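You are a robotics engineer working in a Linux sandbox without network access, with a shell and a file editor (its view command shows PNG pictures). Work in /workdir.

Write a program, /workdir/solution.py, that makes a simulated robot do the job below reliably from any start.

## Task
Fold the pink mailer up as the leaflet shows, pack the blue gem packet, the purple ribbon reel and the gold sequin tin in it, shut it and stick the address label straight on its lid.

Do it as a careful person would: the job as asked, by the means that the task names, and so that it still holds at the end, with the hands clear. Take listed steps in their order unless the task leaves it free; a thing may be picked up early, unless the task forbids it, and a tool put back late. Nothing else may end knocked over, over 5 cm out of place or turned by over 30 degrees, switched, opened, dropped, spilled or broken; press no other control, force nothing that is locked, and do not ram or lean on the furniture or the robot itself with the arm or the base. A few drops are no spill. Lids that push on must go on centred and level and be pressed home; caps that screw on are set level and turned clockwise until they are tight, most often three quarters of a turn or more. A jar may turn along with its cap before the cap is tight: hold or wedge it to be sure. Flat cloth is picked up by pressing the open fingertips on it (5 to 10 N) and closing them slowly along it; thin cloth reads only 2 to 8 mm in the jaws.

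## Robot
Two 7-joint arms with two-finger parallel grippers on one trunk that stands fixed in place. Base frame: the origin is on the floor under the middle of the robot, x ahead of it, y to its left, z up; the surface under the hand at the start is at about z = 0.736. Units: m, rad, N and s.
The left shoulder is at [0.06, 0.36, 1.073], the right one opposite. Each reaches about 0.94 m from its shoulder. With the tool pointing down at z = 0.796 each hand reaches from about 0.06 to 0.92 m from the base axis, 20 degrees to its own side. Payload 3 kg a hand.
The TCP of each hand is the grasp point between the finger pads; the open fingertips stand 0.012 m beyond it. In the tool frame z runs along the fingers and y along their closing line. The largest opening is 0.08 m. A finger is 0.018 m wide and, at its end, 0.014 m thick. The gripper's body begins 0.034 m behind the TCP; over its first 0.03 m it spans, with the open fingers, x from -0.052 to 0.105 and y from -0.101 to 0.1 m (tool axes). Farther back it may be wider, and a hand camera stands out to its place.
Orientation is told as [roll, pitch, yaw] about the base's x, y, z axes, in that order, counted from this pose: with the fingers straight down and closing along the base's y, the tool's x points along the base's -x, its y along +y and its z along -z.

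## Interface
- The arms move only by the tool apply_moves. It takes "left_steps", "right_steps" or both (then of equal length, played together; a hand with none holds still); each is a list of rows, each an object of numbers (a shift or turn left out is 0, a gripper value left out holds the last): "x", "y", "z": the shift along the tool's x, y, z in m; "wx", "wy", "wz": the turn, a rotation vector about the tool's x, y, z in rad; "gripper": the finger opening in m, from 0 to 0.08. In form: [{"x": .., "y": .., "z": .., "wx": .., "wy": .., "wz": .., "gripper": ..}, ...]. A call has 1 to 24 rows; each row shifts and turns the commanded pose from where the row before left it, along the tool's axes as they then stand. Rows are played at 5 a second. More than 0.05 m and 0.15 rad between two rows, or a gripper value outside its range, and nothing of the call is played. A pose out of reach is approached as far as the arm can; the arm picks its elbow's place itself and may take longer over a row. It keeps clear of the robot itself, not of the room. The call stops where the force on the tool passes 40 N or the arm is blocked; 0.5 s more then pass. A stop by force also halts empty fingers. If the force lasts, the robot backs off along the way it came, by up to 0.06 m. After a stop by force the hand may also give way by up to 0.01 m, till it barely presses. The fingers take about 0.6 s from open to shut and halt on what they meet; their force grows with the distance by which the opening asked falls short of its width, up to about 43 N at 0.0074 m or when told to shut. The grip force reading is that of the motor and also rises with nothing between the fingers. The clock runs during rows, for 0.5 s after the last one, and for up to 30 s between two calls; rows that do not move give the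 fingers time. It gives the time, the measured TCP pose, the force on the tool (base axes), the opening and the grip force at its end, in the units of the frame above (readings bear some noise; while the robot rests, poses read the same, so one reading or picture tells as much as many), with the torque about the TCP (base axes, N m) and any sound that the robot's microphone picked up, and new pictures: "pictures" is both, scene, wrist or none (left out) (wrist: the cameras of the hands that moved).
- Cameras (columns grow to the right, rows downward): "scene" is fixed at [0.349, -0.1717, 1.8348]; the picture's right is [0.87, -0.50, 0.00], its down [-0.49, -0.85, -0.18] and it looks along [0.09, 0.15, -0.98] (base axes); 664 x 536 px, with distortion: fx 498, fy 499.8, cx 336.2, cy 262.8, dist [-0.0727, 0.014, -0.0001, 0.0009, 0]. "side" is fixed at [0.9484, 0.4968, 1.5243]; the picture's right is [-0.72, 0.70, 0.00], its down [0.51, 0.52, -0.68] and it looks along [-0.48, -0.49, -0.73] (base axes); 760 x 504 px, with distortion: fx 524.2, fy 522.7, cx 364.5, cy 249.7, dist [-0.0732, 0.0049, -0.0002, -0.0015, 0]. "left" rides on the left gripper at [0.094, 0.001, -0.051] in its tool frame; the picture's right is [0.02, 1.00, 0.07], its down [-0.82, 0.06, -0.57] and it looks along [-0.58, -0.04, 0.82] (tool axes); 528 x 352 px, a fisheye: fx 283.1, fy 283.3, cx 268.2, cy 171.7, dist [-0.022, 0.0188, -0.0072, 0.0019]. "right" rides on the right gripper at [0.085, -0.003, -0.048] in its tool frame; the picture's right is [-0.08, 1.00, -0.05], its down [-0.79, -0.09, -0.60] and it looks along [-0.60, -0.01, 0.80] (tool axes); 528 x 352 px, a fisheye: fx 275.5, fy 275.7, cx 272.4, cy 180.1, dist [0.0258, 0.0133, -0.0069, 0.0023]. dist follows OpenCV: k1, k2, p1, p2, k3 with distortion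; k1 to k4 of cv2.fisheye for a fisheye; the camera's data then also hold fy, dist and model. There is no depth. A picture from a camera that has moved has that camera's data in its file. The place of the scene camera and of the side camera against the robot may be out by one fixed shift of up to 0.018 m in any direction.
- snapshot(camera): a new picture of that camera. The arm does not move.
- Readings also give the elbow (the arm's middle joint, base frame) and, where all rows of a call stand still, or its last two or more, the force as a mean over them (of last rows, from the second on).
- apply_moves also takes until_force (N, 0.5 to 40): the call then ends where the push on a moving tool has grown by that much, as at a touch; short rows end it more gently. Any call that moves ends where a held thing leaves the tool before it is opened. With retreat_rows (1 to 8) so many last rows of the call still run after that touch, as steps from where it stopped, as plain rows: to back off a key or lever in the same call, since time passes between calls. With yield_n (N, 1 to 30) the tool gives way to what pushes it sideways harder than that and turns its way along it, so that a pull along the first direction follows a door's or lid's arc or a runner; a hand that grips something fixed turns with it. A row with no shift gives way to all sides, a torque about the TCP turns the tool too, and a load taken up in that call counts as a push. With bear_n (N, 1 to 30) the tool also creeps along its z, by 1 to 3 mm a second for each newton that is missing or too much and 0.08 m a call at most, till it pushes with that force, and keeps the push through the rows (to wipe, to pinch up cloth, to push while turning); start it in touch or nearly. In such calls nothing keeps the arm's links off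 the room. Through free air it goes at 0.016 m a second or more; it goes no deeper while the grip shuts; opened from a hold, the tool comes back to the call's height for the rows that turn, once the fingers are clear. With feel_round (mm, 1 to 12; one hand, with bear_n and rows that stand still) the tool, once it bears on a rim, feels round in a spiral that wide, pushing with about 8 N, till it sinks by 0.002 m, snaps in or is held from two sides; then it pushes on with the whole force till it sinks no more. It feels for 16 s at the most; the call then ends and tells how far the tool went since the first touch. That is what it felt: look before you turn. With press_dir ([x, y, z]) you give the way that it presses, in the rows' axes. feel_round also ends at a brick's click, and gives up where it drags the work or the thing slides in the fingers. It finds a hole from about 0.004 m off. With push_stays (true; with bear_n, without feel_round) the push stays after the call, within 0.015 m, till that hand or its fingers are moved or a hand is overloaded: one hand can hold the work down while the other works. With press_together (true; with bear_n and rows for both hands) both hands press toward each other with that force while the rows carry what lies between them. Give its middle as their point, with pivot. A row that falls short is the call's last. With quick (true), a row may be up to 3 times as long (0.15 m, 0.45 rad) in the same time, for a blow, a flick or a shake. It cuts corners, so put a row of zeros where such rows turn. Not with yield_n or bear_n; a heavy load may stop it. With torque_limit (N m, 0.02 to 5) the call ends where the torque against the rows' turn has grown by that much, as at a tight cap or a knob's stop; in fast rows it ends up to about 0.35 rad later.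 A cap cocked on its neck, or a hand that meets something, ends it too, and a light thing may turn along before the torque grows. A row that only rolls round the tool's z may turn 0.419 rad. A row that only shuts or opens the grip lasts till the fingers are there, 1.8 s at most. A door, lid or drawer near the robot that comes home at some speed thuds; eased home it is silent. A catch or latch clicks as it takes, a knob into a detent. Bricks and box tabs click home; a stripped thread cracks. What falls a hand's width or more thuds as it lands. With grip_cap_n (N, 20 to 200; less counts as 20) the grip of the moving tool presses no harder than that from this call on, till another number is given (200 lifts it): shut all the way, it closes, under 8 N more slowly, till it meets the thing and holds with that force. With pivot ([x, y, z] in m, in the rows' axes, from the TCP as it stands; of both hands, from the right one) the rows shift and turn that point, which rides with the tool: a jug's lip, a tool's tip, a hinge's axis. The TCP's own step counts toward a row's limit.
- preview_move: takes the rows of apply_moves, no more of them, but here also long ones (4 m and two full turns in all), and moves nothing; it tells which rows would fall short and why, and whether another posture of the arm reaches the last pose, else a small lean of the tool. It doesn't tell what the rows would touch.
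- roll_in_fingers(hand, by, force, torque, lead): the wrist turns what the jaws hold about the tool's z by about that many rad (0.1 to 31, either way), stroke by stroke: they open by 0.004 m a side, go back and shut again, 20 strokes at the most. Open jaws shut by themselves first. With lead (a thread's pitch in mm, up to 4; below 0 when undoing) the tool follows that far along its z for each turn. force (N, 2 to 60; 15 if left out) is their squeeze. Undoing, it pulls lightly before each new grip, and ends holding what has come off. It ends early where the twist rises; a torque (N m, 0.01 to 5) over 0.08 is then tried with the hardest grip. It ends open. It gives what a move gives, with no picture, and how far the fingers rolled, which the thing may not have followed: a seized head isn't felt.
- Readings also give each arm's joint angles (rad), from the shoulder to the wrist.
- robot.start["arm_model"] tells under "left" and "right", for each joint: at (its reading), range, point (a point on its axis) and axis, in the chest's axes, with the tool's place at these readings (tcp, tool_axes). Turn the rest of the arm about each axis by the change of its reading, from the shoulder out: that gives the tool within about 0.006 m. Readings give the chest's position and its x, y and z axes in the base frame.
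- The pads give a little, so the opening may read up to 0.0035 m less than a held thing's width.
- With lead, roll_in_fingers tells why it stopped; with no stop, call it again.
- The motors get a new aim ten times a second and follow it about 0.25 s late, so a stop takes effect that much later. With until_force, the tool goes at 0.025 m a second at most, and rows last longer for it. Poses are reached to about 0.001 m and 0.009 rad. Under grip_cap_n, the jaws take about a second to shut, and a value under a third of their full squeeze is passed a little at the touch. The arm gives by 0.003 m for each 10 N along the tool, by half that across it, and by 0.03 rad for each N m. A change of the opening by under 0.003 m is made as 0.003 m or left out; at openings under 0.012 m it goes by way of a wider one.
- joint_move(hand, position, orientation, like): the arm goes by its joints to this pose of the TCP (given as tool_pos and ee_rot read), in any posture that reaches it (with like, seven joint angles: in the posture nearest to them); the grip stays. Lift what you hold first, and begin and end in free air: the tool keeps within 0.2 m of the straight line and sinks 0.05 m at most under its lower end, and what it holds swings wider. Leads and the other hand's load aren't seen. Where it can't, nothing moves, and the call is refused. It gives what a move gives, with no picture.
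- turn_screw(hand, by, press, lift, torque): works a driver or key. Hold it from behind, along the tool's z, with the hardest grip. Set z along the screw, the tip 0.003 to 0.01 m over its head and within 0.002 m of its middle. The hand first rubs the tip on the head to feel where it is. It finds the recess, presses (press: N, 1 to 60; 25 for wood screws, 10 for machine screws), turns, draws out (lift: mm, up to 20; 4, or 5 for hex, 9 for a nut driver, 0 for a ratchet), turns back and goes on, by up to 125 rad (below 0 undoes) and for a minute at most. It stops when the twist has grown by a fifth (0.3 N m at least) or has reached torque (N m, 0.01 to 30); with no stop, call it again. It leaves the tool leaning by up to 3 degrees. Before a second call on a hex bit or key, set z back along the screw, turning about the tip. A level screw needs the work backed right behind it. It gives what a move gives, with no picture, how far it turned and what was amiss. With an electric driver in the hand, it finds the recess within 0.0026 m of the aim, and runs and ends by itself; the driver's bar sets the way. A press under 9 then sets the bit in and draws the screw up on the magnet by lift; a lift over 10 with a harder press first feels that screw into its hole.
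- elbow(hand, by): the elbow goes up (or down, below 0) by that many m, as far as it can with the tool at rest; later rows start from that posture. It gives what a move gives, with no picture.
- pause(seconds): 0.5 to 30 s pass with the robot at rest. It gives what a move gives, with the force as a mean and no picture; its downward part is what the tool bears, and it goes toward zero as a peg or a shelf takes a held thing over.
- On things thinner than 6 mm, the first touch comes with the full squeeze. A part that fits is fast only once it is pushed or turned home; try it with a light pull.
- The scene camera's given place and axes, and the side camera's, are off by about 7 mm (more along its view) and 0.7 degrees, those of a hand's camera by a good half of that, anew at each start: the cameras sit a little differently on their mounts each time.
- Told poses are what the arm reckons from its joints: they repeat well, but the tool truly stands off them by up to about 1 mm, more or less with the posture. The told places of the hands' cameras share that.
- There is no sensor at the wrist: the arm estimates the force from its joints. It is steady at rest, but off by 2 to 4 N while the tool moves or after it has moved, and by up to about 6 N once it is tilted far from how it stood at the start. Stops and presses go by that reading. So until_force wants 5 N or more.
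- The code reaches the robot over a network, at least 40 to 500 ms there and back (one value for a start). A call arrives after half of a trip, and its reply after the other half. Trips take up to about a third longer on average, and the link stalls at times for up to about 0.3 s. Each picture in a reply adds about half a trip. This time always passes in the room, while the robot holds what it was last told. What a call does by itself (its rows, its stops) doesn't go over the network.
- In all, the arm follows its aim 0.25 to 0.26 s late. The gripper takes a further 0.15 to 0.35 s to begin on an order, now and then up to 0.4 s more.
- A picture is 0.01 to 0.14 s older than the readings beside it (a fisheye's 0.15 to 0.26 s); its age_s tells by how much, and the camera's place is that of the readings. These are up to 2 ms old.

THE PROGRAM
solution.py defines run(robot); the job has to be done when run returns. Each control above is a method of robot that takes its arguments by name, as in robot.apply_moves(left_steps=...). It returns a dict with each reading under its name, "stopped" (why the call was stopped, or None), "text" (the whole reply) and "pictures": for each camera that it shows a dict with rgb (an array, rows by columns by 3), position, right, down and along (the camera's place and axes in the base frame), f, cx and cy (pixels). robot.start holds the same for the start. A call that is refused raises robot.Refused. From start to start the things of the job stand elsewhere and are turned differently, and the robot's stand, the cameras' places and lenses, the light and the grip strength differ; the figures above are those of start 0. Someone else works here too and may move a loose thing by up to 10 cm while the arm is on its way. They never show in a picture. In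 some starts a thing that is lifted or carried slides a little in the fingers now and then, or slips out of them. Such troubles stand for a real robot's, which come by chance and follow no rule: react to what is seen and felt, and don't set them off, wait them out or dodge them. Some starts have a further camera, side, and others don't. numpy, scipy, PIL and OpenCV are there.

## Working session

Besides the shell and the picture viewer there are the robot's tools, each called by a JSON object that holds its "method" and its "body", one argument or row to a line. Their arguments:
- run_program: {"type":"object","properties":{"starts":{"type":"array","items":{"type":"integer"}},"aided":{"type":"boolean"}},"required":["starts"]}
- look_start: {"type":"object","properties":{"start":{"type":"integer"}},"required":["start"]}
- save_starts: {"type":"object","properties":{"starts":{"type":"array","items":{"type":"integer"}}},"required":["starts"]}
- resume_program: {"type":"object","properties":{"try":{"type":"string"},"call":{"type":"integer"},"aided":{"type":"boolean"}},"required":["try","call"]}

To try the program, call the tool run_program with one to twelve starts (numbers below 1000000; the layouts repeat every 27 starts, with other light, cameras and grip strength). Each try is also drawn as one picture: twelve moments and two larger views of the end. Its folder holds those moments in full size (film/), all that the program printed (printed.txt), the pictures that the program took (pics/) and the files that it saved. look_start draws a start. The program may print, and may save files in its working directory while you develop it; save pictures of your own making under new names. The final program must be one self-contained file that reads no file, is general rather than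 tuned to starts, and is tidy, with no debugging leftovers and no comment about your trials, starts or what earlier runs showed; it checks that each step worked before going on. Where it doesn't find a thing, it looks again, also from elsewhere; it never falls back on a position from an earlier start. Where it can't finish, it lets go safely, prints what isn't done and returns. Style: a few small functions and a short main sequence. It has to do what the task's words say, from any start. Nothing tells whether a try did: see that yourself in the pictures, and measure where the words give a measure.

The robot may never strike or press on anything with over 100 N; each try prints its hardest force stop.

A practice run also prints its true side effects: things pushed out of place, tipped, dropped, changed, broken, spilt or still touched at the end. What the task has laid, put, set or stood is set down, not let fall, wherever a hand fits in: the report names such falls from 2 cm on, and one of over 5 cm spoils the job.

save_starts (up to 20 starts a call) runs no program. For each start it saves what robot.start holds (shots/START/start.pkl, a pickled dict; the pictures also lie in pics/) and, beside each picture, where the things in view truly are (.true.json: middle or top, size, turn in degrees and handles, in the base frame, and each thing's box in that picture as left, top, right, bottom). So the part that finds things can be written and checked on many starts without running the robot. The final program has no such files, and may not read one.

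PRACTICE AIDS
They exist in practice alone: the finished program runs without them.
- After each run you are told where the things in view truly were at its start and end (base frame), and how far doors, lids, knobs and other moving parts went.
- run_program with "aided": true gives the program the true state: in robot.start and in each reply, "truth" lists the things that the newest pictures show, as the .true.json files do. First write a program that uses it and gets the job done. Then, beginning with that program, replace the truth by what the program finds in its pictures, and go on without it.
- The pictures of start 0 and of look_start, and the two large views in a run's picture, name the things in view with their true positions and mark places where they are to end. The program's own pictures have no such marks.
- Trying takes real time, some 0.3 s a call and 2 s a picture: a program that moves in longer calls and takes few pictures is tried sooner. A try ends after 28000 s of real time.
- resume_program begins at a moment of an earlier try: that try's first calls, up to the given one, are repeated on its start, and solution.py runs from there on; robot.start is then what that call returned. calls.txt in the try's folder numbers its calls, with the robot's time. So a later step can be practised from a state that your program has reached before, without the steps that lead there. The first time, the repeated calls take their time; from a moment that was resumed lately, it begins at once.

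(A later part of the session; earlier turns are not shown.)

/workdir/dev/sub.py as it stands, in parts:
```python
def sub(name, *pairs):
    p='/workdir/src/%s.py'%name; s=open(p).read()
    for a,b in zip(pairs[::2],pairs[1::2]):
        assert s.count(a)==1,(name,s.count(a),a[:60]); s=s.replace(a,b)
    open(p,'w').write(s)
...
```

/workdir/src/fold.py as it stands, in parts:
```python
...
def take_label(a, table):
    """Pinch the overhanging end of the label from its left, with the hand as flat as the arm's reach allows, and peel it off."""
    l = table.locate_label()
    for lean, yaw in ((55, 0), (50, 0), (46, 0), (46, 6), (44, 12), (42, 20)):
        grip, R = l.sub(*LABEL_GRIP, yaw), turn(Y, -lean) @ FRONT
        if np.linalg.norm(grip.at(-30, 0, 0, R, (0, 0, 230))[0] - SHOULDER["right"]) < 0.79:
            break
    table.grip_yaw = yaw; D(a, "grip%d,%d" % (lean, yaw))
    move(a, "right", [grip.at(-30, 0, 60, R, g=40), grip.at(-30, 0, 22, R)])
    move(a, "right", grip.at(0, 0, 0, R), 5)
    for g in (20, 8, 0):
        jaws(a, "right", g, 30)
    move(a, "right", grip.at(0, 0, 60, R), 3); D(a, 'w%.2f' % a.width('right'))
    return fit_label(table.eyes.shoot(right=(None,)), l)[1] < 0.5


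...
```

```bash
cd /workdir && cat src/things.py src/eyes.py
```

```text
# Rectangles about the mailer (half width, front, back) that its card, the fingers and the hands' bodies pass over.
CARD_ROOM = [(218, -52, 52), (132, -112, 205), (77, -112, 266)]
FINGER_ROOM = [(262, -110, 110), (190, -125, 150), (95, -205, 0)]
HAND_ROOM = [(345, -60, 85), (270, -135, 130), (160, -260, 0), (200, 0, 225)]
# The open fingers, the body and the camera of a hand, as boxes in tool axes.
HAND = np.array([((-9, -56, -40), (9, 56, 12)), ((-30, -101, -200), (30, 101, -34)), ((-52, -35, -200), (115, 35, -34))])
PIVOT, SWING = 55, 70


def fence(f, outline, heights):
    """Points all round a thing with that outline."""
    return np.array([f.P(x, y, z) for x, y in [*outline, *rim(outline, 10)[:, 0, :2]] for z in heights])


def gap(f, room, pts):
    """How far each point lies outside the room, in mm."""
    x, y, _ = f.local(np.atleast_2d(pts)).T
    out = np.array([[abs(x) - w, np.maximum(front - y, y - rear)] for w, front, rear in room])
    return (np.linalg.norm(np.maximum(out, 0), axis=1) + np.minimum(out.max(1), 0)).min(0)


def clearance(p, R, pts):
    """How far the nearest of the points is from an open hand in that pose, in mm."""
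    q = ((pts - p) @ R * 1000)[:, None]
    return np.maximum(HAND[:, 0] - q, q - HAND[:, 1]).max(2).min()


class Table:
    """The table's near edge, the things that have to stay where they are, and the things to pack."""

    def __init__(self, eyes, shots, z):
        self.eyes = eyes
        self.edge, leaflet = find_borders(shots, z)
        self.area = np.array([(self.edge.O[0] + 0.86) / 2, -0.05, z]), (round((0.94 - self.edge.O[0]) * 500), 620), 2
        self.things = {name: find(shots, *self.area) or self.look_about(name, find) for name, find in FINDERS.items()}
        self.label, self.grip_yaw = find_label(shots, *self.area), 0
        l = self.locate_label()
        self.fixed = np.vstack([fence(l, FEEDER, (-50, -25, 0)), fence(l, LABEL, [0]), fence(leaflet, box(-12, 10, -215, 215), (10, 60, 120))])

    def near(self, p):
        return np.array([*p[:2], self.edge.O[2]]), (140, 140), 1

    def look_about(self, name, find):
        for view in (HIGH_VIEW, WIDE_VIEW, REAR_VIEW, FRONT_VIEW):
            shots = self.eyes.view(TABLE.O, view)
            home(self.eyes.a, 0.05, *HANDS)
            for shot in shots:
                found = find([shot], *self.area)
                if found:
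                    return found
        raise Unfinished(f"the {name} is nowhere to be seen")

    def locate_label(self):
        """Measure the label on its feeder from two sides."""
        for _ in range(3):
            p = (self.label or self.look_about("label", find_label)).O
            shots = self.eyes.shoot(right=(p + (-0.02, 0.04, 0.14), DOWN, 0.08))
            self.label = find_label(shots, *self.near(p))
            if self.label:
                shots += self.eyes.shoot(right=self.label.at(-45, -25, 80, turn(Y, -35) @ FRONT))
                self.label, share = fit_label(shots, self.label)
                if share > 0.6:
                    return self.label
            self.label = None
        raise Unfinished("the label isn't to be seen on its feeder")

    def obstacles(self, but):
        return np.vstack([self.fixed] + [fence(t, box(-23, 23, -23, 23) if t.round else box(-38, 38, -23, 23), [12])
                                         for name, t in self.things.items() if t and name != but])


def sweep_gap(f, goal, pts):
    """How far each point stays from the blank on its way to the goal: first slid, then turned."""
    p, q = f.sub(0, PIVOT), goal.sub(0, PIVOT)
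    way = [Frame(p.O + t * (q.O - p.O), p.M) for t in np.linspace(0.2, 1, 5)]
    way += [q.sub(0, 0, t * wrap(f.yaw - goal.yaw)) for t in np.linspace(0, 1, 13)]
    return np.min([gap(w.sub(0, -PIVOT), CARD_ROOM + [(170, -90, 90)], pts) for w in way], 0)


def in_the_way(f, goal, pts):
    return 45 - np.minimum(gap(goal, FINGER_ROOM, pts), sweep_gap(f, goal, pts))


def work_place(f, table):
    """Where to fold: square to the robot, on the table, clear of what must stay and, if it can be, of the loose things."""
    def cost(goal):
        x, y, _ = goal.O
        blocked = max(0, 10 - min(gap(goal, HAND_ROOM, table.fixed).min(), sweep_gap(f, goal, table.fixed).min()))
        overhang = max(0, 150 - table.edge.local(goal.O)[0])
        moves = sum(0.03 if t.O[1] > y else 0.15 for t in table.things.values() if in_the_way(f, goal, t.O)[0] > 0)
        return abs(x - 0.5) + abs(y - 0.05) + 0.1 * blocked + 0.02 * overhang + moves
    return min((Frame((x, y, f.O[2]), turn(Z, -90)) for x in np.arange(0.42, 0.565, 0.01) for y in np.arange(0.03, 0.125, 0.015)), key=cost)


def free_spot(f, goal, table, name, hand):
    """The nearest place for a thing that is out of the way and easy for that hand to get at."""
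    p, others = table.things[name].O, table.obstacles(name)
    spots = np.array([(x, y, p[2]) for x in np.arange(0.3, 0.8, 0.01) for y in np.arange(max(table.label.O[1] - 0.16, -0.45), 0.6, 0.01)])
    reach = np.linalg.norm((spots - SHOULDER[hand])[:, :2], axis=1)
    spots = spots[(table.edge.local(spots)[:, 0] > 60) & (reach > 0.37) & (reach < 0.72) & (in_the_way(f, goal, spots) < -20)]
    for q in spots[np.argsort(np.linalg.norm(spots - p, axis=1))]:
        if clearance(q + 0.016 * Z, DOWN, others) > 25:
            return q
    raise Unfinished(f"there is no room to put the {name} aside")


def drag(a, f, goal):
    """Slide and turn the flat blank towards the goal, caged between fingers in two opposite notches."""
    def finger(hand, g, slack, z):
        side = 1 if hand == "right" else -1
        half = abs(g.M.T @ DOWN) @ (9, 14, 0)
        return g.P(*(side * np.sign(notch) * (np.abs(notch) + half[:2] + slack)), z + 12), DOWN, 0

    def both(way):
        for i in range(0, len(way), 8):
            a.go(**{h: [finger(h, g, slack, floor[h] + z) for g, slack, z in way[i:i + 8]] for h in HANDS})

    def bearing(notch):
        return wrap(f.yaw + np.degrees(np.arctan2(notch[1], notch[0])) + 90)

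    def reach(notch):
        return np.clip(bearing(notch) + wrap(goal.yaw - f.yaw), -SWING, SWING) - bearing(notch)
    notches = [n for n in ((132, 52), (132, -52), (-132, 52), (-132, -52)) if abs(bearing(n)) < SWING + 4]
    notch = max(notches, key=lambda n: abs(reach(n)) - 0.01 * abs(bearing(n)))
    floor = dict.fromkeys(HANDS, 0)
    both([(f, 12, 110), (f, 12, 60)])
    for h in HANDS:
        move(a, h, [finger(h, f, (-15, -35), z) for z in (60, 30, 18, 12, 10)])
        a.touch(h)
        floor[h] = max(f.of(a.pose(h))[2] - 1.3, 0.3)
        move(a, h, [finger(h, f, slack, floor[h] + 10) for slack in ((-15, -35), 12)], 15)
    both([(f, 12, 5), (f, 12, 2)] + [(f, slack, 0) for slack in (12, 12, 8, 4, 1)])
    p, q = f.sub(0, PIVOT), goal.sub(0, PIVOT)
    way = [Frame(p.O + t * (q.O - p.O), p.M) for t in np.linspace(0, 1, 2 + int(np.linalg.norm(q.O - p.O) / 0.008))]
    way += [way[-1].sub(0, 0, t) for t in np.linspace(0, reach(notch), 2 + int(abs(reach(notch)) / 2.5))]
    way = [g.sub(0, -PIVOT) for g in way]
    both([(g, 1, 0) for g in way]); D(a, 'drag%.0f%+.0f %.1f %.1f' % (bearing(notch), reach(notch), *floor.values()))
    both([(way[-1], slack, z) for slack, z in ((1, 0), (6, 0), (12, 0), (12, 0), (12, 20), (12, 110))])
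    return way[-1]


def grasp(a, hand, t, obstacles):
    """The pose, as near to the upright and usual one as may be, in which the hand closes across a thing and meets nothing."""
    def pose(yaw, lean):
        R = turn(Z, yaw) @ turn(Y, lean) @ DOWN
        return t.P(0, 0, 4 + abs(R[2]) @ (9, 0, 12)) - turn(Z, yaw) @ X * (0 if t.round else 0.005), R

    def cost(choice):
        p, R = pose(*choice)
        wrist = np.linalg.norm((p - 0.23 * R[:, 2] - SHOULDER[hand])[:2]) * 1000
        room = clearance(p, R, obstacles)
        return abs(choice[0]) + 6 * abs(choice[1]) + 5 * max(0, 12 - room) + 30 * max(0, 2 - room) + 30 * max(0, 333 - wrist, wrist - 750)
    swing = np.degrees(np.arctan2(*(t.O - SHOULDER[hand])[1::-1]))
    yaws = range(-180, 180, 15) if t.round else wrap(t.yaw + np.array([0, 180]))
    yaws = [y for y in yaws if (y - swing) * (1 if hand == "right" else -1) > -100]
    for choice in sorted(((yaw, lean) for yaw in yaws for lean in (0, -10, -20, 10, 20, 38)), key=cost)[:30]:
        p, R = pose(*choice)
        if a.reaches(hand, (p + 0.13 * Z, R), (p + 0.05 * Z, R), (p, R)):
            return p, R
    raise Unfinished("a thing lies out of reach")


def pick(a, table, name, hand, obstacles):
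    """Come down on a thing, looking twice on the way in case it has been moved, and grip it; gives its width, or None."""
    t = table.things[name]
    for height in (0.13, 0.04):
        p, R = grasp(a, hand, t, obstacles)
        was, t = t, FINDERS[name](table.eyes.shoot(**{hand: (p + height * Z, R, 0.08)}), *table.near(t.O))
        table.things[name] = t or (was if height < 0.1 else None)
        if not t or np.linalg.norm(t.O - was.O) > 0.015:
            break
    else:
        p, R = grasp(a, hand, t, obstacles)
        move(a, hand, [(p + z * Z, R) for z in (0.03, 0.022, 0.018)])
        if not move(a, hand, (p,), 2, until_force=8) and abs(jaws(a, hand, 0, 20) - t.width) < 9:
            return a.width(hand)
        jaws(a, hand, 80)
    move(a, hand, (p + 0.13 * Z,)); D(a, 'missed')


def fetch(a, table, name, f, obstacles):
    """Get a thing into the jaws of the hand on its side of f; gives the hand and the thing's width."""
    for _ in range(6):
        table.things[name] = table.things[name] or table.look_about(name, FINDERS[name])
        hand = "left" if table.things[name].O[1] > f.O[1] else "right"
        home(a, f.O[1], *HANDS)
        width = pick(a, table, name, hand, obstacles)
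        if width:
            D(a, '%s w%.1f' % (name, width))
            return hand, width
    raise Unfinished(f"the {name} can't be picked up")


def set_down(a, hand, way, p, width):
    """Carry the held thing along the way, lower it to the first touch, the TCP to p at most, and let go; tells whether it got there."""
    stop = move(a, hand, way + [(p + z * Z,) for z in (0.045, 0.031, 0.025)], 20)
    if stop and a.width(hand) > width - 10:
        raise Unfinished("the hand was stopped while carrying")
    if not stop:
        move(a, hand, (p,), 1.5, until_force=6); D(a, 'down%.1f' % ((a.pose(hand)[0] - p)[2] * 1000))
    held = a.width(hand) > width - 10
    jaws(a, hand, width + 7)
    rise(a, hand, max(0, (p - a.aim[hand][0])[2] * 1000 + 115))
    return held


def put_aside(a, table, name, f, goal):
    hand, width = fetch(a, table, name, f.sub(0, PIVOT), table.obstacles(name))
    spot = free_spot(f, goal, table, name, hand); D(a, '>%s' % np.round(spot[:2], 2))
    p, R = a.aim[hand]
    q = np.array([*spot[:2], p[2] - 0.003])
    lift = 0.05 if all(clearance(p + t * (q - p), R, table.fixed) > 30 for t in (0, 0.3, 0.7)) else 0.1
    set_down(a, hand, [(p + lift * Z,), (q + lift * Z, turn(Z, -np.degrees(np.arctan2(-R[0, 1], R[1, 1]))) @ R)], q, width)
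    table.things[name] = FINDERS[name](table.eyes.shoot(**{hand: (None, None, 0.08)}), *table.near(a.aim[hand][0]))
    table.things[name] = table.things[name] or table.look_about(name, FINDERS[name])
    home(a, goal.O[1], hand)


def make_room(a, table, m):
    """Put aside what is in the way, and bring the flat blank to where it can be folded."""
    goal = work_place(m.frame, table); D(a, 'goal%s' % goal.O[:2])
    for _ in range(12):
        f = m.frame
        blocking = [name for name, t in table.things.items() if in_the_way(f, goal, t.O)[0] > 0]
        if blocking:
            put_aside(a, table, max(blocking, key=lambda name: abs(table.things[name].O[1] - goal.O[1])), f, goal)
            continue
        f = m.locate(*HANDS)
        if np.linalg.norm(f.O - goal.O) < 0.008 and abs(wrap(f.yaw - goal.yaw)) < 3:
            return
        m.frame = drag(a, f, goal)
    raise Unfinished("the blank can't be brought into place")


def pack(a, table, m, name):
    """The packet goes to the right, the reel to the left, and the tin onto the packet."""
    f = m.frame
    mailer = np.vstack([fence(f, box(-90, 90, -53, 53), (20, 40, 64)), fence(f, box(-132, 132, 48, 64), (80, 130, 180, 215))])
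    hand, width = fetch(a, table, name, f, np.vstack([table.obstacles(name), mailer]))
    x = (51 - width / 2) * (-1 if name == "ribbon reel" else 1)
    way = [(a.aim[hand][0] + 0.09 * Z,), f.side(hand).at(270, -10, 95, FRONT), f.at(x, -4, 90, FRONT)]
    arrived = set_down(a, hand, way, f.P(x, -4, 28), width)
    t = FINDERS[name](table.eyes.shoot(**{hand: (None, None, 0.08)}), *table.near(a.aim[hand][0]))
    inside = arrived or gap(f, [(80, -50, 50)], t.O if t else a.aim[hand][0])[0] < 0
    table.things[name] = None if inside else t
    move(a, hand, f.side(hand).at(200, -40, 170, FRONT))
    m.locate(*HANDS)
    return inside


class Eyes:
    """The hands' cameras, with the colour balance and the mounting errors that the flat blank reveals."""

    def __init__(self, a):
        self.a = a
        self.gain = dict.fromkeys(HANDS, np.ones(3))
        self.mount = dict.fromkeys(HANDS, np.zeros(6))

    def shoot(self, high=False, **ways):
        """Move the hands and take a picture with each."""
        a = self.a
        a.go(**ways)
        for hand in ways if high else ():
            a.straighten(hand)
        wait(a, 0.5)
        return [Shot(self, h, a.look(h), a.pose(h), a.width(h)) for h in ways]

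    def view(self, centre, pose, hands=HANDS):
        return self.shoot(True, **{h: Frame(centre, turn(Z, -90)).side(h).at(*pose, g=80) for h in hands})

    def balance(self, shots):
        """Scale each camera's colours so that the pinkest part of what it saw has the card's colour."""
        for hand in HANDS:
            colours = np.vstack([cv2.blur(s.chroma, (7, 7))[(s.free > 0) & (s.rgb[..., 1] > 40)] for s in shots if s.hand == hand])
            pink = colours.sum(1)
            red, blue = np.exp(PINK - np.median(colours[pink > np.percentile(pink, 96) - 0.08], 0))
            self.gain[hand] = self.gain[hand] * (red, 1, blue)
        for s in shots:
            s.balance()

    def calibrate(self, shots, f, height_play):
        """Fit the flat blank and both mounts together; gives its frame and the share of its outline that fits."""
        def errors(v):
            T, mount = placed(Frame(f.P(*v[:3]), f.M @ turn(Z, v[3])), {}), dict(zip(HANDS, v[4:].reshape(2, 6)))
            return np.concatenate([edge_errors(s.camera(mount[s.hand]), T, e) for s, (e, _) in zip(shots, edges)])
        for reach in (14, 6, 3):
            edges = [card_edges(s, placed(f, {}), reach) for s in shots]
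            v = solve(errors, np.r_[20, 20, height_play, 5, [3, 3, 5, 0.4, 0.4, 0.4] * 2])
            share = (abs(errors(v)) < 1.5).sum() / max(40, sum(n for _, n in edges))
            f, self.mount = Frame(f.P(*v[:3]), f.M @ turn(Z, v[3])), dict(zip(HANDS, v[4:].reshape(2, 6)))
        return f, share


TABLE = Frame((0.55, 0, 0.736), np.eye(3))
HIGH_VIEW = 220, -20, 350, turn(X, -25) @ FRONT
WIDE_VIEW = 370, 40, 330, turn(X, -25) @ FRONT
REAR_VIEW = 190, 40, 290, turn(Z, 120) @ FRONT
FRONT_VIEW = 170, -30, 260, turn(Z, 55) @ FRONT
BOX_VIEW = 170, 28, 240, turn(Z, 68) @ FRONT
LID_VIEW = 170, 100, 240, turn(Z, 115) @ FRONT


def find_blank(shots):
    maps, shown, pts = from_above(shots, lambda s: np.clip(2 * s.pink - 1, -1, 1), TABLE, (450, 600), 4)
    return best_match(blend(maps, shown), pts, 4, [(box(-235, 235, -130, 285), -1)] + [(p[3], 1) for p in PANELS.values()], range(0, 360, 4))[1]


def feel_height(a, hand, f):
    """Touch the panel of the blank that is nearest to the middle of the table."""
    p = min((f.P(*np.mean(PANELS[name][3], 0), 12) for name in ("base", "lid", "left inner", "right inner")), key=lambda p: np.linalg.norm(p - TABLE.O))
    home(a, p[1], *HANDS)
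    move(a, hand, [(p + z / 1000 * Z, DOWN, 0) for z in (200, 60, 30, 18, 12, 10)])
    z = a.touch(hand) - 0.012
    rise(a, hand, 200, 80)
    return z


def survey(a, eyes):
    """Look over the table from six sides and feel for its height; gives the shots and the flat blank's frame."""
    for first in (HIGH_VIEW, WIDE_VIEW, HIGH_VIEW):
        shots = eyes.view(TABLE.O, first)
        eyes.balance(shots)
        middle = np.clip(find_blank(shots).P(0, 60, 0), (0.5, -0.1, 0), (0.56, 0.1, 1))
        shots += eyes.view(middle, REAR_VIEW) + eyes.view(middle, FRONT_VIEW)
        eyes.balance(shots)
        f, share = eyes.calibrate(shots, find_blank(shots), 10)
        if share > 0.75:
            f.O[2] = np.mean([feel_height(a, hand, f) for hand in HANDS]) - 0.003
            return shots, eyes.calibrate(shots, f, 0.01)[0]
    raise Unfinished("no flat pink mailer is to be seen")
```

```bash
cd /workdir && cat src/see.py src/find.py src/dbg.py
```

```text
def box(x0, x1, y0, y1):
    return [(x0, y0), (x1, y0), (x1, y1), (x0, y1)]


def mirrored(half):
    return half + [(-x, y) for x, y in half[::-1]]


def blank():
    """The panels of the flat mailer in mm: parent, a point of the crease, the crease's direction, outline."""
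    ear = [(85, 54.5), (132.5, 54.5), (132.5, 94.7), (108, 109), (85, 110.3)]
    wing = [(77, 116), (90, 118), (103, 125), (118, 140), (131, 163), (130, 187), (77, 206)]
    panels = {"base": (None, (0, 0), X, box(-88.2, 88.2, -51.5, 51.5)),
              "front": ("base", (0, -51.5), -X, mirrored([(6, -102), (12, -112.3), (85, -112.3), (85, -51.5)])),
              "back": ("base", (0, 51.5), X, box(-85, 85, 51.5, 112.7)),
              "lid": ("back", (0, 112.7), X, box(-77, 77, 112.7, 212.2)),
              "tuck": ("lid", (0, 212.2), X, mirrored([(73, 212.2), (72.5, 250), (67, 261), (57, 267.4)]))}
    for hand, s in zip(HANDS, (-1, 1)):
        for name, parent, outline in (("front ear", "front", [(x, -y) for x, y in ear]), ("back ear", "back", ear), ("wing", "lid", wing),
                                      ("outer", "base", box(88.2, 149.3, -52.8, 52.8)),
                                      ("top", hand + " outer", box(149.3, 156.1, -49, 49)),
                                      ("inner", hand + " top", [(156.1, -48.6), (215.5, -46), (215.5, 46), (156.1, 48.6)])):
            panels[f"{hand} {name}"] = parent, (s * outline[0][0], 0), -s * Y, [(s * x, y) for x, y in outline]
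    return panels


def rim(outline, pitch=6):
    """Points along an outline, clear of its corners, with their outward normals."""
    corners = np.float32(outline)
    sense = np.sign(cv2.contourArea(corners, True))
    rows = []
    for p, q in zip(corners, np.roll(corners, -1, 0)):
        along = unit(q - p)
        for t in np.linspace(0, 1, 2 + int(np.linalg.norm(q - p) / pitch))[1:-1]:
            rows.append([(*(p + t * (q - p)), 0, 1), (sense * along[1], -sense * along[0], 0, 0)])
    return np.array(rows)


PINK = np.float32((0.25, 0.095))
BLUR = 0.4
PANELS = blank()
OUTLINES = [rim(p[3]) for p in PANELS.values()]
CORNERS = [np.array([(*np.add(p, t * np.subtract(q, p)), 0, 1) for p, q in zip(o, o[1:] + o[:1]) for t in np.arange(4) / 4])
           for *_, o in PANELS.values()]


def placed(frame, angles):
    """For each panel, the matrix that takes its middle plane from the flat blank to the base frame."""
    T = {None: np.c_[frame.M / 1000, frame.P(0, 0, 1.5)]}
    for name, (parent, (x, y), axis, _) in PANELS.items():
        A, R = T[parent][:, :3], cv2.Rodrigues(axis * np.radians(angles.get(name, 0)))[0]
        T[name] = np.c_[A @ R, T[parent][:, 3] + (A - A @ R) @ (x, y, 0)]
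    return np.array([T[name] for name in PANELS])


def sample(image, px):
    px = np.float32(px)
    return cv2.remap(image, px[..., 0], px[..., 1], cv2.INTER_LINEAR)


def chroma(rgb):
    """Red and blue against green, as logarithms."""
    log = np.log(rgb + 8)
    return log[..., 0::2] - log[..., 1:2]


class Shot:
    """A picture of a hand's camera, with its colours balanced and its place corrected."""

    def __init__(self, eyes, hand, told, pose, opening):
        self.eyes, self.hand, self.told, self.pose = eyes, hand, told, pose
        rows, columns = np.indices(told["rgb"].shape[:2])
        self.free = np.float32(np.hypot(columns - told["cx"], rows - told["cy"]) < told["f"])
        for s in (-1, 1):
            finger = [(x, s * (opening / 2 + y), z) for x in (-13, 13) for y, z in ((-4, 15), (19, 15), (45, -20), (45, -45), (-4, -45))]
            cv2.fillConvexPoly(self.free, cv2.convexHull(np.int32(project(told, pose[0] + np.dot(finger, pose[1].T) / 1000))), 0)
        self.free = cv2.erode(self.free, np.ones((15, 15)))
        self.balance()

    def balance(self):
        self.rgb = cv2.GaussianBlur(np.float32(self.told["rgb"] * self.eyes.gain[self.hand]), (0, 0), 0.7)
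        self.chroma = chroma(self.rgb)
        self.pink = self.chroma.sum(2) / PINK.sum()

    def camera(self, mount=None):
        mount = self.eyes.mount[self.hand] if mount is None else mount
        R = self.pose[1]
        tilt = cv2.Rodrigues(R @ np.radians(mount[3:]))[0]
        return dict(self.told, position=self.told["position"] + R @ mount[:3] / 1000, **{k: tilt @ self.told[k] for k in ("right", "down", "along")})


def from_above(shots, image, f, half, pitch):
    """What each shot shows on the plane of f, as a map whose columns run along its x, and how far it shows it."""
    x, y = np.meshgrid(*(np.arange(-h, h + pitch / 2, pitch) for h in half))
    pts = f.O + (x[..., None] * f.M[:, 0] + y[..., None] * f.M[:, 1]) / 1000
    pxs = [project(s.camera(), pts) for s in shots]
    return np.array([sample(image(s), px) for s, px in zip(shots, pxs)]), np.array([sample(s.free, px) > 0.99 for s, px in zip(shots, pxs)]), pts


def blend(maps, shown):
    shown = shown.reshape(shown.shape + (1,) * (maps.ndim - 3))
    return np.float32((maps * shown).sum(0) / np.maximum(shown.sum(0), 1))


def best_match(picture, pts, pitch, parts, yaws):
    """The place and turn at which a pattern of weighted outlines, each painted over those before, fits a map best."""
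    r = int(max(np.linalg.norm(o, axis=1).max() for o, _ in parts) / pitch) + 1
    picture = np.pad(picture, r)
    found = []
    for yaw in yaws:
        pattern = np.zeros((2 * r + 1, 2 * r + 1), np.float32)
        for outline, weight in parts:
            cv2.fillPoly(pattern, [np.int32(16 * (np.dot(outline, turn(Z, yaw)[:2, :2].T) / pitch + r))], weight, shift=4)
        _, score, _, (column, row) = cv2.minMaxLoc(cv2.matchTemplate(picture, pattern / abs(pattern).sum(), cv2.TM_CCORR))
        found.append((score, Frame(pts[row, column], turn(Z, yaw))))
    return max(found, key=lambda f: f[0])


def find_steps(image, px, normals, reach):
    """Where the image falls most steeply along each normal, with its values before and after."""
    t = np.arange(-reach - 3, reach + 3.1, 0.5)
    profile = sample(image, px[:, None] + t[:, None] * normals[:, None])
    fall = -gaussian_filter1d(profile, 2, axis=1, order=1)
    i, rows = 6 + (fall * np.exp(-(t / reach / 2) ** 2))[:, 6:-6].argmax(1), np.arange(len(px))
    before, peak, after = (fall[rows, i + k] for k in (-1, 0, 1))
    shift = t[i] + np.clip((after - before) / np.maximum(2 * peak - before - after, 1e-9), -1, 1) / 4
    return px + shift[:, None] * normals, profile[rows, i - 6], profile[rows, i + 6]


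def silhouette(cam, T, scale=1):
    mask = np.zeros([int(n * scale) for n in cam["rgb"].shape[:2]], np.uint8)
    px = np.int32(16 * ((project(cam, np.vstack([c @ t.T for c, t in zip(CORNERS, T)])) + 0.5) * scale - 0.5))
    for polygon in np.split(px, np.cumsum([len(c) for c in CORNERS])[:-1]):
        cv2.fillPoly(mask, [polygon], 1, shift=4)
    return mask


def card_edges(shot, T, reach):
    """Points of the model's silhouette, paired with where the pink ends in the picture; also the share that was found."""
    cam = shot.camera()
    panel = np.repeat(np.arange(len(T)), [len(o) for o in OUTLINES])
    flat, outward = np.vstack(OUTLINES).transpose(1, 0, 2)
    p, out, face = np.einsum("nij,nj->ni", T[panel], flat), np.einsum("nij,nj->ni", T[panel], outward), T[panel, :, 2]
    sight = (cam["position"] - p) / np.linalg.norm(cam["position"] - p, axis=1)[:, None]
    facing = (face * sight).sum(1) * 1000
    flat[:, 2] = 0.8 * np.sign(facing)
    p = p + flat[:, 2:3] * face
    px = project(cam, p)
    normals = (project(cam, p + np.cross(out, face) * 1000) - px)[:, ::-1] * (1, -1)
    normals *= (np.sign((normals * (project(cam, p + out) - px)).sum(1)) / (np.linalg.norm(normals, axis=1) + 1e-9))[:, None]
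    probes = px[:, None] + np.array([-4, -2, 2.5, 4, 6])[:, None] * normals[:, None]
    inside = sample(silhouette(cam, T), probes) > 0
    seen = (inside == (1, 1, 0, 0, 0)).all(1) & (sample(shot.free, probes) > 0.99).all(1) & (abs(facing) > 0.1)
    edge, before, after = find_steps(np.minimum(shot.pink, 1.3), px, normals, reach)
    ok = seen & (before > 0.6) & (after < 0.5) & (before - after > 0.45)
    return (panel[ok], flat[ok], edge[ok], normals[ok]), seen.sum()


def edge_errors(cam, T, edges):
    panel, flat, edge, normals = edges
    return ((project(cam, np.einsum("nij,nj->ni", T[panel], flat)) - edge) * normals).sum(1) + BLUR


def solve(errors, spread):
    """The small changes, in units of their spread, that best remove the errors, of which some may be wild."""
    def residuals(v):
        e = errors(v * spread)
        return np.r_[np.sign(e) * np.sqrt(np.log1p((e / 0.7) ** 2)), 1.5 * v]
    return least_squares(residuals, np.zeros(len(spread)), method="lm", diff_step=1e-4, ftol=1e-4).x * spread


class Mailer:
    """The mailer's place and the angles of its creases, kept up to date from pictures."""

    def __init__(self, eyes, frame):
        self.eyes, self.frame = eyes, frame
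        self.angles = dict.fromkeys(PANELS, 0.0)
        self.loose = set()

    def locate(self, *hands, bent=(), view=None):
        """Look at the mailer anew; bent holds the creases just worked on, with the angles that they should have."""
        self.loose.update(bent)
        expected = self.frame, dict(self.angles, **dict(bent))
        for view, reach in ((view or BOX_VIEW, 24), (FRONT_VIEW, 120), (HIGH_VIEW, 120)):
            shots = self.eyes.view(expected[0].O, view, hands)
            state = search(shots, expected, list(bent), reach)
            (self.frame, self.angles), share = fit(shots, state, {c: 6 if c in bent else 2.5 for c in sorted(self.loose)})
            if share > 0.5:
                return self.frame
        raise Unfinished("the mailer isn't to be seen as it should be")

    def fix(self, *creases):
        self.loose.difference_update(creases)
        self.angles.update(dict.fromkeys(creases, 90.0))


def changed(state, shift=(0, 0, 0), creases=(), by=()):
    frame, angles = state
    return frame.sub(*shift), {**angles, **{c: angles[c] + d for c, d in zip(creases, by)}}


def search(shots, state, creases, reach):
    """Coarse fit: shift, turn and bend the model by turns, so that it covers the pink in the pictures."""
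    def cover(state):
        T = placed(*state)
        return sum((silhouette(s.camera(), T, 0.5) * w).sum() for s, w in zip(shots, weights)) - 0.3 * sum(abs(state[1][c] - meant[c]) for c in creases)
    weights = [cv2.resize(s.free * np.interp(s.pink, (0.4, 0.7), (-0.5, 1)), None, fx=0.5, fy=0.5, interpolation=cv2.INTER_AREA) for s in shots]
    meant = state[1]
    for size, bends in ((reach, [0]), (reach / 2, range(-120, 61, 10)), (12, range(-120, 121, 10)), (6, range(-9, 10, 3))):
        for way in np.diag([size, size, size / 3]):
            state = max((changed(state, t * way) for t in np.linspace(-1, 1, 9)), key=cover)
        for c in creases:
            state = max((changed(state, creases=[c], by=[d]) for d in bends if d == 0 or -45 < state[1][c] + d < 150), key=cover)
    return state


def fit(shots, state, play):
    """Fine fit of the model's silhouette to the edges of the pink; also gives the share of it that then lies on them."""
    def bent(v):
        return changed(state, v[:3], play, v[3:])

    def errors(v):
        T = placed(*bent(v))
        return np.concatenate([edge_errors(s.camera(), T, e) for s, (e, _) in zip(shots, edges)])
    change = np.zeros(3 + len(play))
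    for reach in (10, 5, 3):
        edges = [card_edges(s, placed(*bent(change)), reach) for s in shots]
        change = solve(errors, np.r_[10, 10, 4, list(play.values())])
    return bent(change), (abs(errors(change)) < 1.5).sum() / max(40, sum(n for _, n in edges))


def find_borders(shots, z):
    """Frames on the table's near edge and on the foot of the leaflet: the long steps in colour on which the views agree."""
    maps, shown, pts = from_above(shots, tones, Frame((0.64, 0, z), np.eye(3)), (420, 600), 4)
    shown = minimum_filter(shown & (maps[..., 1:].sum(3) < 0.9 * PINK.sum()), (1, 5, 5))
    step = np.linalg.norm(gaussian_filter(maps, (0, 1.5, 1, 0), order=(0, 0, 1, 0)), axis=3)
    step, near = blend(np.log(np.clip(step / 0.03, 0.5, 5)), shown), pts[0, :, 0] < 0.62
    return (best_match(step[:, near], pts[:, near], 4, [(box(-1, 1, -450, 450), 1)], np.arange(-15, 15.1, 0.5))[1],
            best_match(step[:, ~near], pts[:, ~near], 4, [(box(-35, -25, -210, 210), -0.3), (box(-2, 2, -210, 210), 1)], range(-30, 31))[1])


def tones(shot):
    return np.dstack([np.log(shot.rgb + 8).mean(2), 1.5 * shot.chroma])


class Thing(Frame):
    """A thing on the table, to be gripped across its y axis unless it is round."""

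    def __init__(self, centre, yaw, width, round):
        super().__init__(centre, turn(Z, yaw))
        self.width, self.round = width, round


def find_packet(shots, centre, half, pitch):
    """A patch of the packet's size that is blue both at its foot and at its top."""
    blue = np.inf
    for z in (0, 0.016):
        maps, shown, pts = from_above(shots, lambda s: s.chroma[..., 1] - s.chroma[..., 0], Frame(centre + z * Z, np.eye(3)), half, pitch)
        blue = np.minimum(blue, grey_closing(blend(maps, shown), 14 // pitch))
    for patch in cv2.findContours(np.uint8(blue > 0.22), cv2.RETR_EXTERNAL, cv2.CHAIN_APPROX_NONE)[0]:
        (column, row), size, yaw = cv2.minAreaRect(patch)
        if 32 < min(size) * pitch < 58 < max(size) * pitch < 92 and blue[round(row), round(column)] > 0.3:
            return Thing(pts[0, 0] + np.array([column * pitch, row * pitch, -16]) / 1000, yaw + 90 * (size[0] < size[1]), min(size) * pitch, False)


def find_disc(shots, centre, half, pitch, gold):
    """The best circle at the height of the tin's and the reel's tops, among those with, or without, a gold rim."""
    maps, shown, pts = from_above(shots, tones, Frame(centre + 0.016 * Z, np.eye(3)), half, pitch)
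    dy, dx = (gaussian_filter(maps, (0, 1, 1, 0), order=(0, k, 1 - k, 0)) for k in (1, 0))
    lie = np.stack([(dx * dx - dy * dy).sum(3), 2 * (dx * dy).sum(3)], 3) / ((dx * dx + dy * dy).sum(3, keepdims=True) + 0.03**2)
    lie, blue = blend(lie, minimum_filter(shown, (1, 5, 5))), blend(maps[..., 2], shown)
    y, x = np.mgrid[-32:33:pitch, -32:33:pitch]

    def around(image, radius, weight=1):
        ring = np.exp(-(np.hypot(x, y) - radius) ** 2 / 3)
        return cv2.filter2D(image, -1, ring * weight / ring.sum(), borderType=cv2.BORDER_CONSTANT)
    circle = np.max([sum(around(lie[..., k], r, f(2 * np.arctan2(y, x))) for k, f in enumerate((np.cos, np.sin))) for r in np.arange(17.5, 29, 1.5)], 0)
    circle *= (around(blue, 22) < -0.3) == gold
    best = np.unravel_index(circle.argmax(), circle.shape)
    if circle[best] > 0.64:
        return Thing(pts[best] - 0.016 * Z, 0, 50, True)


FINDERS = {"gem packet": find_packet, "ribbon reel": partial(find_disc, gold=False), "sequin tin": partial(find_disc, gold=True)}
LABEL, FEEDER = box(-28, 28, -35, 35), box(-60, 60, -11, 107)


def find_label(shots, centre, half, pitch, height=75, ground=(FEEDER, -0.35)):
    """The white label on its darker ground, at that height over the table."""
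    maps, shown, pts = from_above(shots, lambda s: np.log(s.rgb[..., 1] + 8), Frame(centre + height / 1000 * Z, np.eye(3)), half, 2 * pitch)
    light = blend(np.clip(grey_closing(maps, (1, 4 // pitch, 4 // pitch)) - np.median(maps[shown]), -0.7, 0.4), shown)
    score, l = best_match(light, pts, 2 * pitch, [ground, (LABEL, 1)], range(0, 360, 4))
    if score > 0.08:
        return l


def fit_label(shots, l):
    """Fit the label's outline to where its white ends; gives its frame and the share of the outline that fits."""
    def pixels(shot, v, pts):
        return project(shot.camera(), l.P(*v[:3]) + pts @ (l.M @ turn(Z, v[3])).T / 1000)

    def edges(shot):
        px = pixels(shot, change, flat)
        normals = (pixels(shot, change, flat + np.cross(Z, outward)) - px)[:, ::-1] * (-1, 1)
        normals /= np.linalg.norm(normals, axis=1)[:, None]
        edge, before, after = find_steps(grey_closing(shot.rgb[..., 1], 9), px, normals, reach)
        ok = before > 1.15 * after
        return flat[ok], edge[ok], normals[ok]

    def errors(v):
        return np.concatenate([((pixels(s, v, p) - edge) * normals).sum(1) for s, (p, edge, normals) in zip(shots, found)])
    flat, outward = rim(LABEL, 3).transpose(1, 0, 2)[..., :3]
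    change = np.zeros(4)
    for reach in (8, 3):
        found = [edges(s) for s in shots]
        change = solve(errors, np.array([10, 10, 2, 10]))
    return Frame(l.P(*change[:3]), l.M @ turn(Z, change[3])), (abs(errors(change)) < 1.5).sum() / len(flat) / len(shots)

import json, time
STRICT, REPLAY, TRUE, SEEN = True, None, {}, {}
SHORT = {"front wall": ("F", "front"), "back wall": ("B", "back"), "lid": ("lid", "lid"), "tuck flap": ("tuck", "tuck")}
for h in HANDS:
    SHORT.update({h + " " + k: (h[0] + s, h + " " + n) for k, s, n in (("front ear", "fe", "front ear"), ("back ear", "be", "back ear"), ("outer wall", "o", "outer"),
                                                                 ("wall top", "t", "top"), ("inner wall", "i", "inner"), ("lid wing", "w", "wing"))})
SHORT = {"pink mailer " + k: v for k, v in SHORT.items()}


def note(r):
    keys = ("time:", "stops so far", "hardest press", "left_", "right_", "chest", "left joints", "right joints")
    return " | ".join(l for l in r["text"].split("\n") if not l.startswith(keys) and "as much as was asked" not in l)


_play = Arms.play


def _logged(self, tracks, **kw):
    s = _play(self, tracks, **kw)
    n = note(self.last)
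    if n:
        print("[!%d %s]" % (self.robot.n, "left tool" if "held thing" in n and "heard" not in n else n.replace("the force on the tool passed its limit at", "F").replace("out of reach, approached as far as the arm can", "short").split(" (the read")[0][:80]), end=" ")
    return s


Arms.play = _logged


class Spy:
    """Logs every call of the robot; replays an earlier log first."""
    def __init__(self, robot):
        global print
        self._r, self.start, self.Refused, self.old = robot, robot.start, robot.Refused, []
        open("log.txt", "w").close()
        if REPLAY:
            self.old = [json.loads(l) for l in open(REPLAY[0] + "/log.txt")][:REPLAY[1] + 1]
            self.start = self.old[0][2]
            _p = print
            print = lambda *x, **k: self.n >= REPLAY[1] and _p(*x, **k)
        self.n = -1; self._dump("start", {}, self.start)
    def _dump(self, name, kw, r):
        self.n += 1
        TRUE.update({t["name"]: t for t in r.get("truth") or []})
        with open("log.txt", "a") as f:
            f.write(json.dumps((name, kw, {k: v for k, v in r.items() if k != "pictures"}), default=lambda o: np.asarray(o).tolist()) + "\n")
    def __getattr__(self, name):
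        def call(**kw):
            if self.n + 1 < len(self.old):
                was, _, r = self.old[self.n + 1]
                assert was == name, (self.n + 1, was, name)
                if name == "snapshot":
                    f = r.setdefault("pic", "/workdir/p/%s/%d" % (REPLAY[0].split("/")[-1], self.n + 1))
                    c = {k: np.array(v) if isinstance(v, list) else v for k, v in json.load(open(f + ".json")).items()}
                    r["pictures"] = {kw["camera"]: dict(c, rgb=cv2.imread(f + ".png")[:, :, ::-1].copy())}
            else:
                r = getattr(self._r, name)(**kw)
            self._dump(name, kw, r)
            return r
        return call


_init = Arms.__init__
Arms.__init__ = lambda self, robot: _init(self, robot if type(robot).__name__ == "Mock" else Spy(robot))


def D(a, tag="", hand=None):
    now = {v[0]: TRUE[k]["now"] for k, v in SHORT.items() if k in TRUE}
    ch = {k: v for k, v in now.items() if abs(v - SEEN.get(k, 0)) > 3.5}
    SEEN.update(ch)
    print(tag, *["%s=%.0f" % kv for kv in ch.items()], *(["%.0fN" % np.linalg.norm(a.force(hand))] if hand else []), end="|")


def S(a, tag):
    print()
    print("# " + tag, "@%d" % a.robot.n, end=": ")


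_locate, _fit = Mailer.locate, fit
SHARE = [0]


def fit(*x):
    out = _fit(*x); SHARE[0] = out[1]
    if out[1] < .7: print("share%.2f" % out[1], end=" ")
    return out


def locate(self, *hands, **kw):
    f = _locate(self, *hands, **kw)
    t, out = TRUE.get("pink mailer"), []
    if t:
        e, yaw = -f.local(t["centre"])[:2], wrap(f.yaw - t["yaw"])
        if np.linalg.norm(e) > 1.8 or abs(yaw) > 1.2: out.append("%.0f,%.0f,%.1f" % (*e, yaw))
        out += ["%s%.0f/%.0f" % (s, self.angles[n], TRUE[k]["now"]) for k, (s, n) in SHORT.items() if k in TRUE and n in kw.get("bent", ()) and abs(self.angles[n] - TRUE[k]["now"]) > (1.5 if s == "B" else 8)]
    else:
        out += ["%s%.0f" % (s, self.angles[n]) for k, (s, n) in SHORT.items() if n in kw.get("bent", ())]
    if out: print("<%d %s>" % (self.eyes.a.robot.n, " ".join(out)), end="")
    return f


Mailer.locate = locate
_run = run


def run(robot):
    _run(robot)
    t = TRUE.get("pink mailer")
    if t:
        f = Frame(t["centre"], turn(Z, t["yaw"]))
        print("\nEND", t["centre"], t["yaw"], *[(n[-4:], np.round(f.local(TRUE[n]["centre"])).astype(int).tolist(), TRUE[n]["tilt"]) for n in ("blue gem packet", "purple ribbon reel", "gold sequin tin", "address label") if n in TRUE],
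              TRUE["address label"]["yaw"] - t["yaw"], *["%s=%.0f" % (v[0], TRUE[k]["now"]) for k, v in SHORT.items() if k in TRUE and abs(TRUE[k]["now"] - 90) > 3])
```

```bash
cd /workdir && cat dev/mock.py | head -150; cat src/stub.py; cat dev/sub.py
```

```text
"""usage: mock.py start [x y yaw]: dry run of solution.py; prints per call clearance problems."""
import sys,importlib.util,copy
sys.path.insert(0,'/workdir/dev')
from tools import *
from arm import *
class Mock:
    class Refused(Exception): pass
    def __init__(s,i,pose=None,verbose=False):
        s.start=start(i); T=truth(i); s.v=verbose
        if pose: T['pink mailer']['centre'][:2]=pose[:2]; T['pink mailer']['yaw']=pose[2]
        for j in range(27):
            for k,t in truth(j).items():
                if 'now' in t: T.setdefault(k,t)
        s.truth=s.start['truth']=sorted(T.values(),key=lambda t:t['name']!='pink mailer'); s.z=T['pink mailer']['foot_top_z'][0]
        s.Q={h:np.array(s.start[h+'_joint angles']) for h in HANDS}; s.G={h:.08 for h in HANDS}; s.t=0; s.n=0
        s.P={h:(np.array(s.start[h+'_tool_pos']),Rot.from_euler('xyz',s.start[h+'_ee_rot']).as_matrix()@DOWN) for h in HANDS}
        s.tag='';s.rec={}
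    def reply(s,stopped=None):
        r=dict(stopped=stopped,text='time: ',time=s.t,truth=s.truth,pictures=s.start['pictures']); s.n+=1
        for h in HANDS:
            r.update({h+'_tool_pos':s.P[h][0].tolist(),h+'_ee_rot':Rot.from_matrix(s.P[h][1]@DOWN.T).as_euler('xyz').tolist(),h+'_ft_force':[0,0,0],h+'_gripper_width':max(s.G[h],.002),h+'_joint angles':s.Q[h].tolist(),h+'_gripper_force':0})
        return r
    def note(s,err):
        d,pair,zmin,ymin,xmax=gap(s.Q,s.G); o=s.rec.setdefault(s.tag,[(9,),(9,),9,9,0,(0,)])
        s.rec[s.tag]=[min(o[0],(d,pair,s.n+1)),min(o[1],margin(s.Q)+(s.n+1,)),min(o[2],zmin-s.z),min(o[3],ymin),max(o[4],xmax-s.truth[0]['centre'][0]),max(o[5],(round(float(err),3),s.n+1))]
    def apply_moves(s,**kw):
        sim=simulate(s.Q,s.G,kw,dict(s.P))
        for k,(Q,G,err,P) in enumerate(sim):
            big=max(abs(Q[h]-s.Q[h]).max() for h in HANDS)>.03
            s.Q,s.G,s.P=Q,G,P; s.t+=.2
            if big or k==len(sim)-1: s.note(err)
            if 'until_force' in kw and abs((sim[-1][3][[h for h in HANDS if kw.get(h+'_steps')][0]][0]-sim[0][3][[h for h in HANDS if kw.get(h+'_steps')][0]][0])[2])<.002:
                if k==3: s.note(err); return s.reply('touch')
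            elif 'until_force' in kw:
                h=[h for h in HANDS if kw.get(h+'_steps')][0]
                if (fingerpts(G[h])[:,:3]@P[h][1].T+P[h][0])[:,2].min()<s.z+.001: s.note(err); return s.reply('touch')
        if os.environ.get('SHOW')==s.tag: print(s.n+1,*[(h[0],np.round(s.Q[h],2).tolist()) for h in HANDS if h+'_steps' in kw],'err %.0f'%(1000*max(x[2] for x in sim)))
        return s.reply()
    def joint_move(s,hand,position,orientation,like=None):
        s.P[hand]=np.array(position),Rot.from_euler('xyz',orientation).as_matrix()@DOWN
        s.Q[hand],e=ik(hand,like,*s.P[hand],it=60,like=np.array(like)); s.note(e); return s.reply()
    def preview_move(s,**kw):
        (k,rows),=kw.items(); h=k[:-6]; p,R=s.P[h]; out=[]
        for r in rows:
            d=R@[r[c] for c in 'xyz']; w=np.array([r['w'+c] for c in 'xyz']); n=int(max(np.linalg.norm(d)/.04,np.linalg.norm(w)/.14))+1
            for _ in range(n): out.append(dict(zip(('x','y','z','wx','wy','wz'),(*(R.T@d/n),*(w/n))))); R=R@Rot.from_rotvec(w/n).as_matrix()
        return dict(text='fall short' if max(x[2] for x in simulate(s.Q,s.G,{k:out},dict(s.P)))>.002 else '')
    def pause(s,seconds): s.t+=seconds; return s.reply()
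    def snapshot(s,camera): return s.reply()
    def report(s):
        if os.environ.get('BRIEF'):
            print(sys.argv[1:],[(k,round(float(v[3]),2)) for k,v in s.rec.items() if v[3]<-.505],*['%s:%s%s%s;'%(k,' gap%.0f%s'%(d[0]*1000,d[1]) if d[0]<.006 else '',' %.2f%s'%m[:2] if m[0]<.1 else '',' SHORT%.0f@%d'%(e[0]*1000,e[1]) if e[0]>.002 else '') for k,(d,m,z,y,x,e) in s.rec.items() if d[0]<.006 or m[0]<.1 or e[0]>.002]); return
        for k,(d,m,z,y,x,e) in s.rec.items():
            print('%-12s gap %4.0f %s@%d joint %s low %3.0f ymin %.2f leaflet %.2f%s'%(k,d[0]*1000,d[1],d[2],m,z*1000,y,x,' SHORT %s'%(e,) if e[0]>.002 else ''))
if __name__=='__main__':
    sp=importlib.util.spec_from_file_location('sol','/tmp/mocksol.py'); m=importlib.util.module_from_spec(sp); sp.loader.exec_module(m)
    r=Mock(int(sys.argv[1]),[float(v) for v in sys.argv[2:5]])
    m.print=lambda *a,**k: setattr(r,'tag',a[0][2:14]) if a and str(a[0]).startswith('# ') else (a and str(a[0]).startswith(('goal','>[','Not','drag')) and print(a[0].replace(' 0.3 0.3',''),end=' '))
    try: m.run(r)
    finally: r.report()

# Truth stubs for the mock.
def survey(a, eyes):
    TRUE.update({t["name"]: t for t in a.robot.truth}); t = TRUE["pink mailer"]
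    f = Frame(t["centre"][:2] + [a.robot.z], turn(Z, t["yaw"]))
    eyes.view(TABLE.O, HIGH_VIEW); eyes.view(TABLE.O, WIDE_VIEW)
    middle = np.clip(f.P(0, 60, 0), (0.5, -0.1, 0), (0.56, 0.1, 1))
    eyes.view(middle, REAR_VIEW) + eyes.view(middle, FRONT_VIEW)
    for h in HANDS: feel_height(a, h, f)
    return [], f
Shot = lambda *x: None
search = lambda shots, state, *x: state
fit = lambda shots, state, *x: ((state[0], dict(state[1], back=88 if state[1]["back"] > 80 else state[1]["back"])), 1)
Mailer.locate = _locate
# edge x at y=0 and its yaw; leaflet x, y, yaw
LAY = {15: (.305, 7, .824, .108, 7), 10: (.43, 6, .956, .128, -4), 13: (.38, 0, .832, -.012, 3), 2: (.34, -4, .804, -.288, -19), 26: (.288, -4, .796, -.208, -8), 7: (.38, -2, .844, -.032, 16),
       8: (.39, 2, .888, -.204, -5), 9: (.383, 5, .904, -.084, 9), 16: (.268, -6, .756, -.168, 1), 23: (.393, 2, .888, -.028, -4), 25: (.444, -6, .896, -.24, -16), 6: (.404, -5, .928, -.044, -1)}
FOOT = [.79, .79, .76, .77, .8, .85, .92, .79, .89, .89, .96, .71, .85, .84, .86, .80, .75, .8, .76, .79, .76, .81, .77, .88, .77, .85, .8]
def find_borders(shots, z):
    import sys; i = int(sys.argv[1]); v = LAY.get(i, (FOOT[i] - .49, 0, FOOT[i] + .01, 0, 0))
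    return Frame((v[0], 0, z), turn(Z, v[1])), Frame((v[2], v[3], z), turn(Z, v[4]))
def _thing(name, shots, centre, half, pitch):
    t = TRUE[name]
    return Thing(np.array([*t["centre"][:2], centre[2]]) if pitch == 2 else centre, t["yaw"] if np.linalg.norm(centre[:2] - t["centre"][:2]) < .01 or pitch == 2 else 0, 2, "gem" not in name)
FINDERS = {k: partial(_thing, c + " " + k) for k, c in zip(FINDERS, ("blue", "purple", "gold"))}
find_label = lambda *x: Frame(TRUE["address label"]["centre"], turn(Z, TRUE["address label"]["yaw"]))
fit_label = lambda shots, l: (l, 1 if len(shots) == 2 or DONE else DONE.append(1) or 0)
DONE = []
_lock = lock
def lock(a, hand, s):
    rise(a, OTHER[hand], 30); return True
def sub(name, *pairs):
    p='/workdir/src/%s.py'%name; s=open(p).read()
    for a,b in zip(pairs[::2],pairs[1::2]):
        assert s.count(a)==1,(name,s.count(a),a[:60]); s=s.replace(a,b)
    open(p,'w').write(s)
def between(name,a,b,new):
    p='/workdir/src/%s.py'%name; s=open(p).read(); i=s.index(a); j=s.index(b,i) if b else len(s)
    open(p,'w').write(s[:i]+new+s[j:])
```

```bash
cd /workdir && python3 - <<'E'
import sys; sys.path.insert(0,'dev')
from sub import *
sub('fold','SHOULDER["right"]) < 0.79:','SHOULDER["right"]) < 0.83:')
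E
sed -i "s/('goal','>\[','Not','drag')/('goal','>[','Not','drag','grip')/" dev/mock.py
./mk stub; time (for i in 23 7 21 25 ; do echo $i; done | OMP_NUM_THREADS=1 BRIEF=1 xargs -P2 -n1 python3 dev/mock.py)
```

```text
goal[0.51  0.045] >[0.48 0.38] >[0.71 0.28] drag9+13 grip55,0 ['7'] []
goal[0.54 0.09] >[0.54 0.43] >[0.72 0.37] drag31-53 grip50,0 ['23'] [] label: 0.04r4 SHORT29@480;
goal[0.56 0.03] >[0.77 0.28] >[0.7  0.35] drag43-65 grip55,0 ['25'] [('survey', -0.56), ('room', -0.6), ('seq', -0.59), ('label', -0.56)]
goal[0.5  0.09] >[0.5  0.42] >[0.43 0.42] drag-6+76 drag-67+88 grip55,0 ['21'] []
real	0m9.768s
user	0m16.167s
sys	0m3.139s
```

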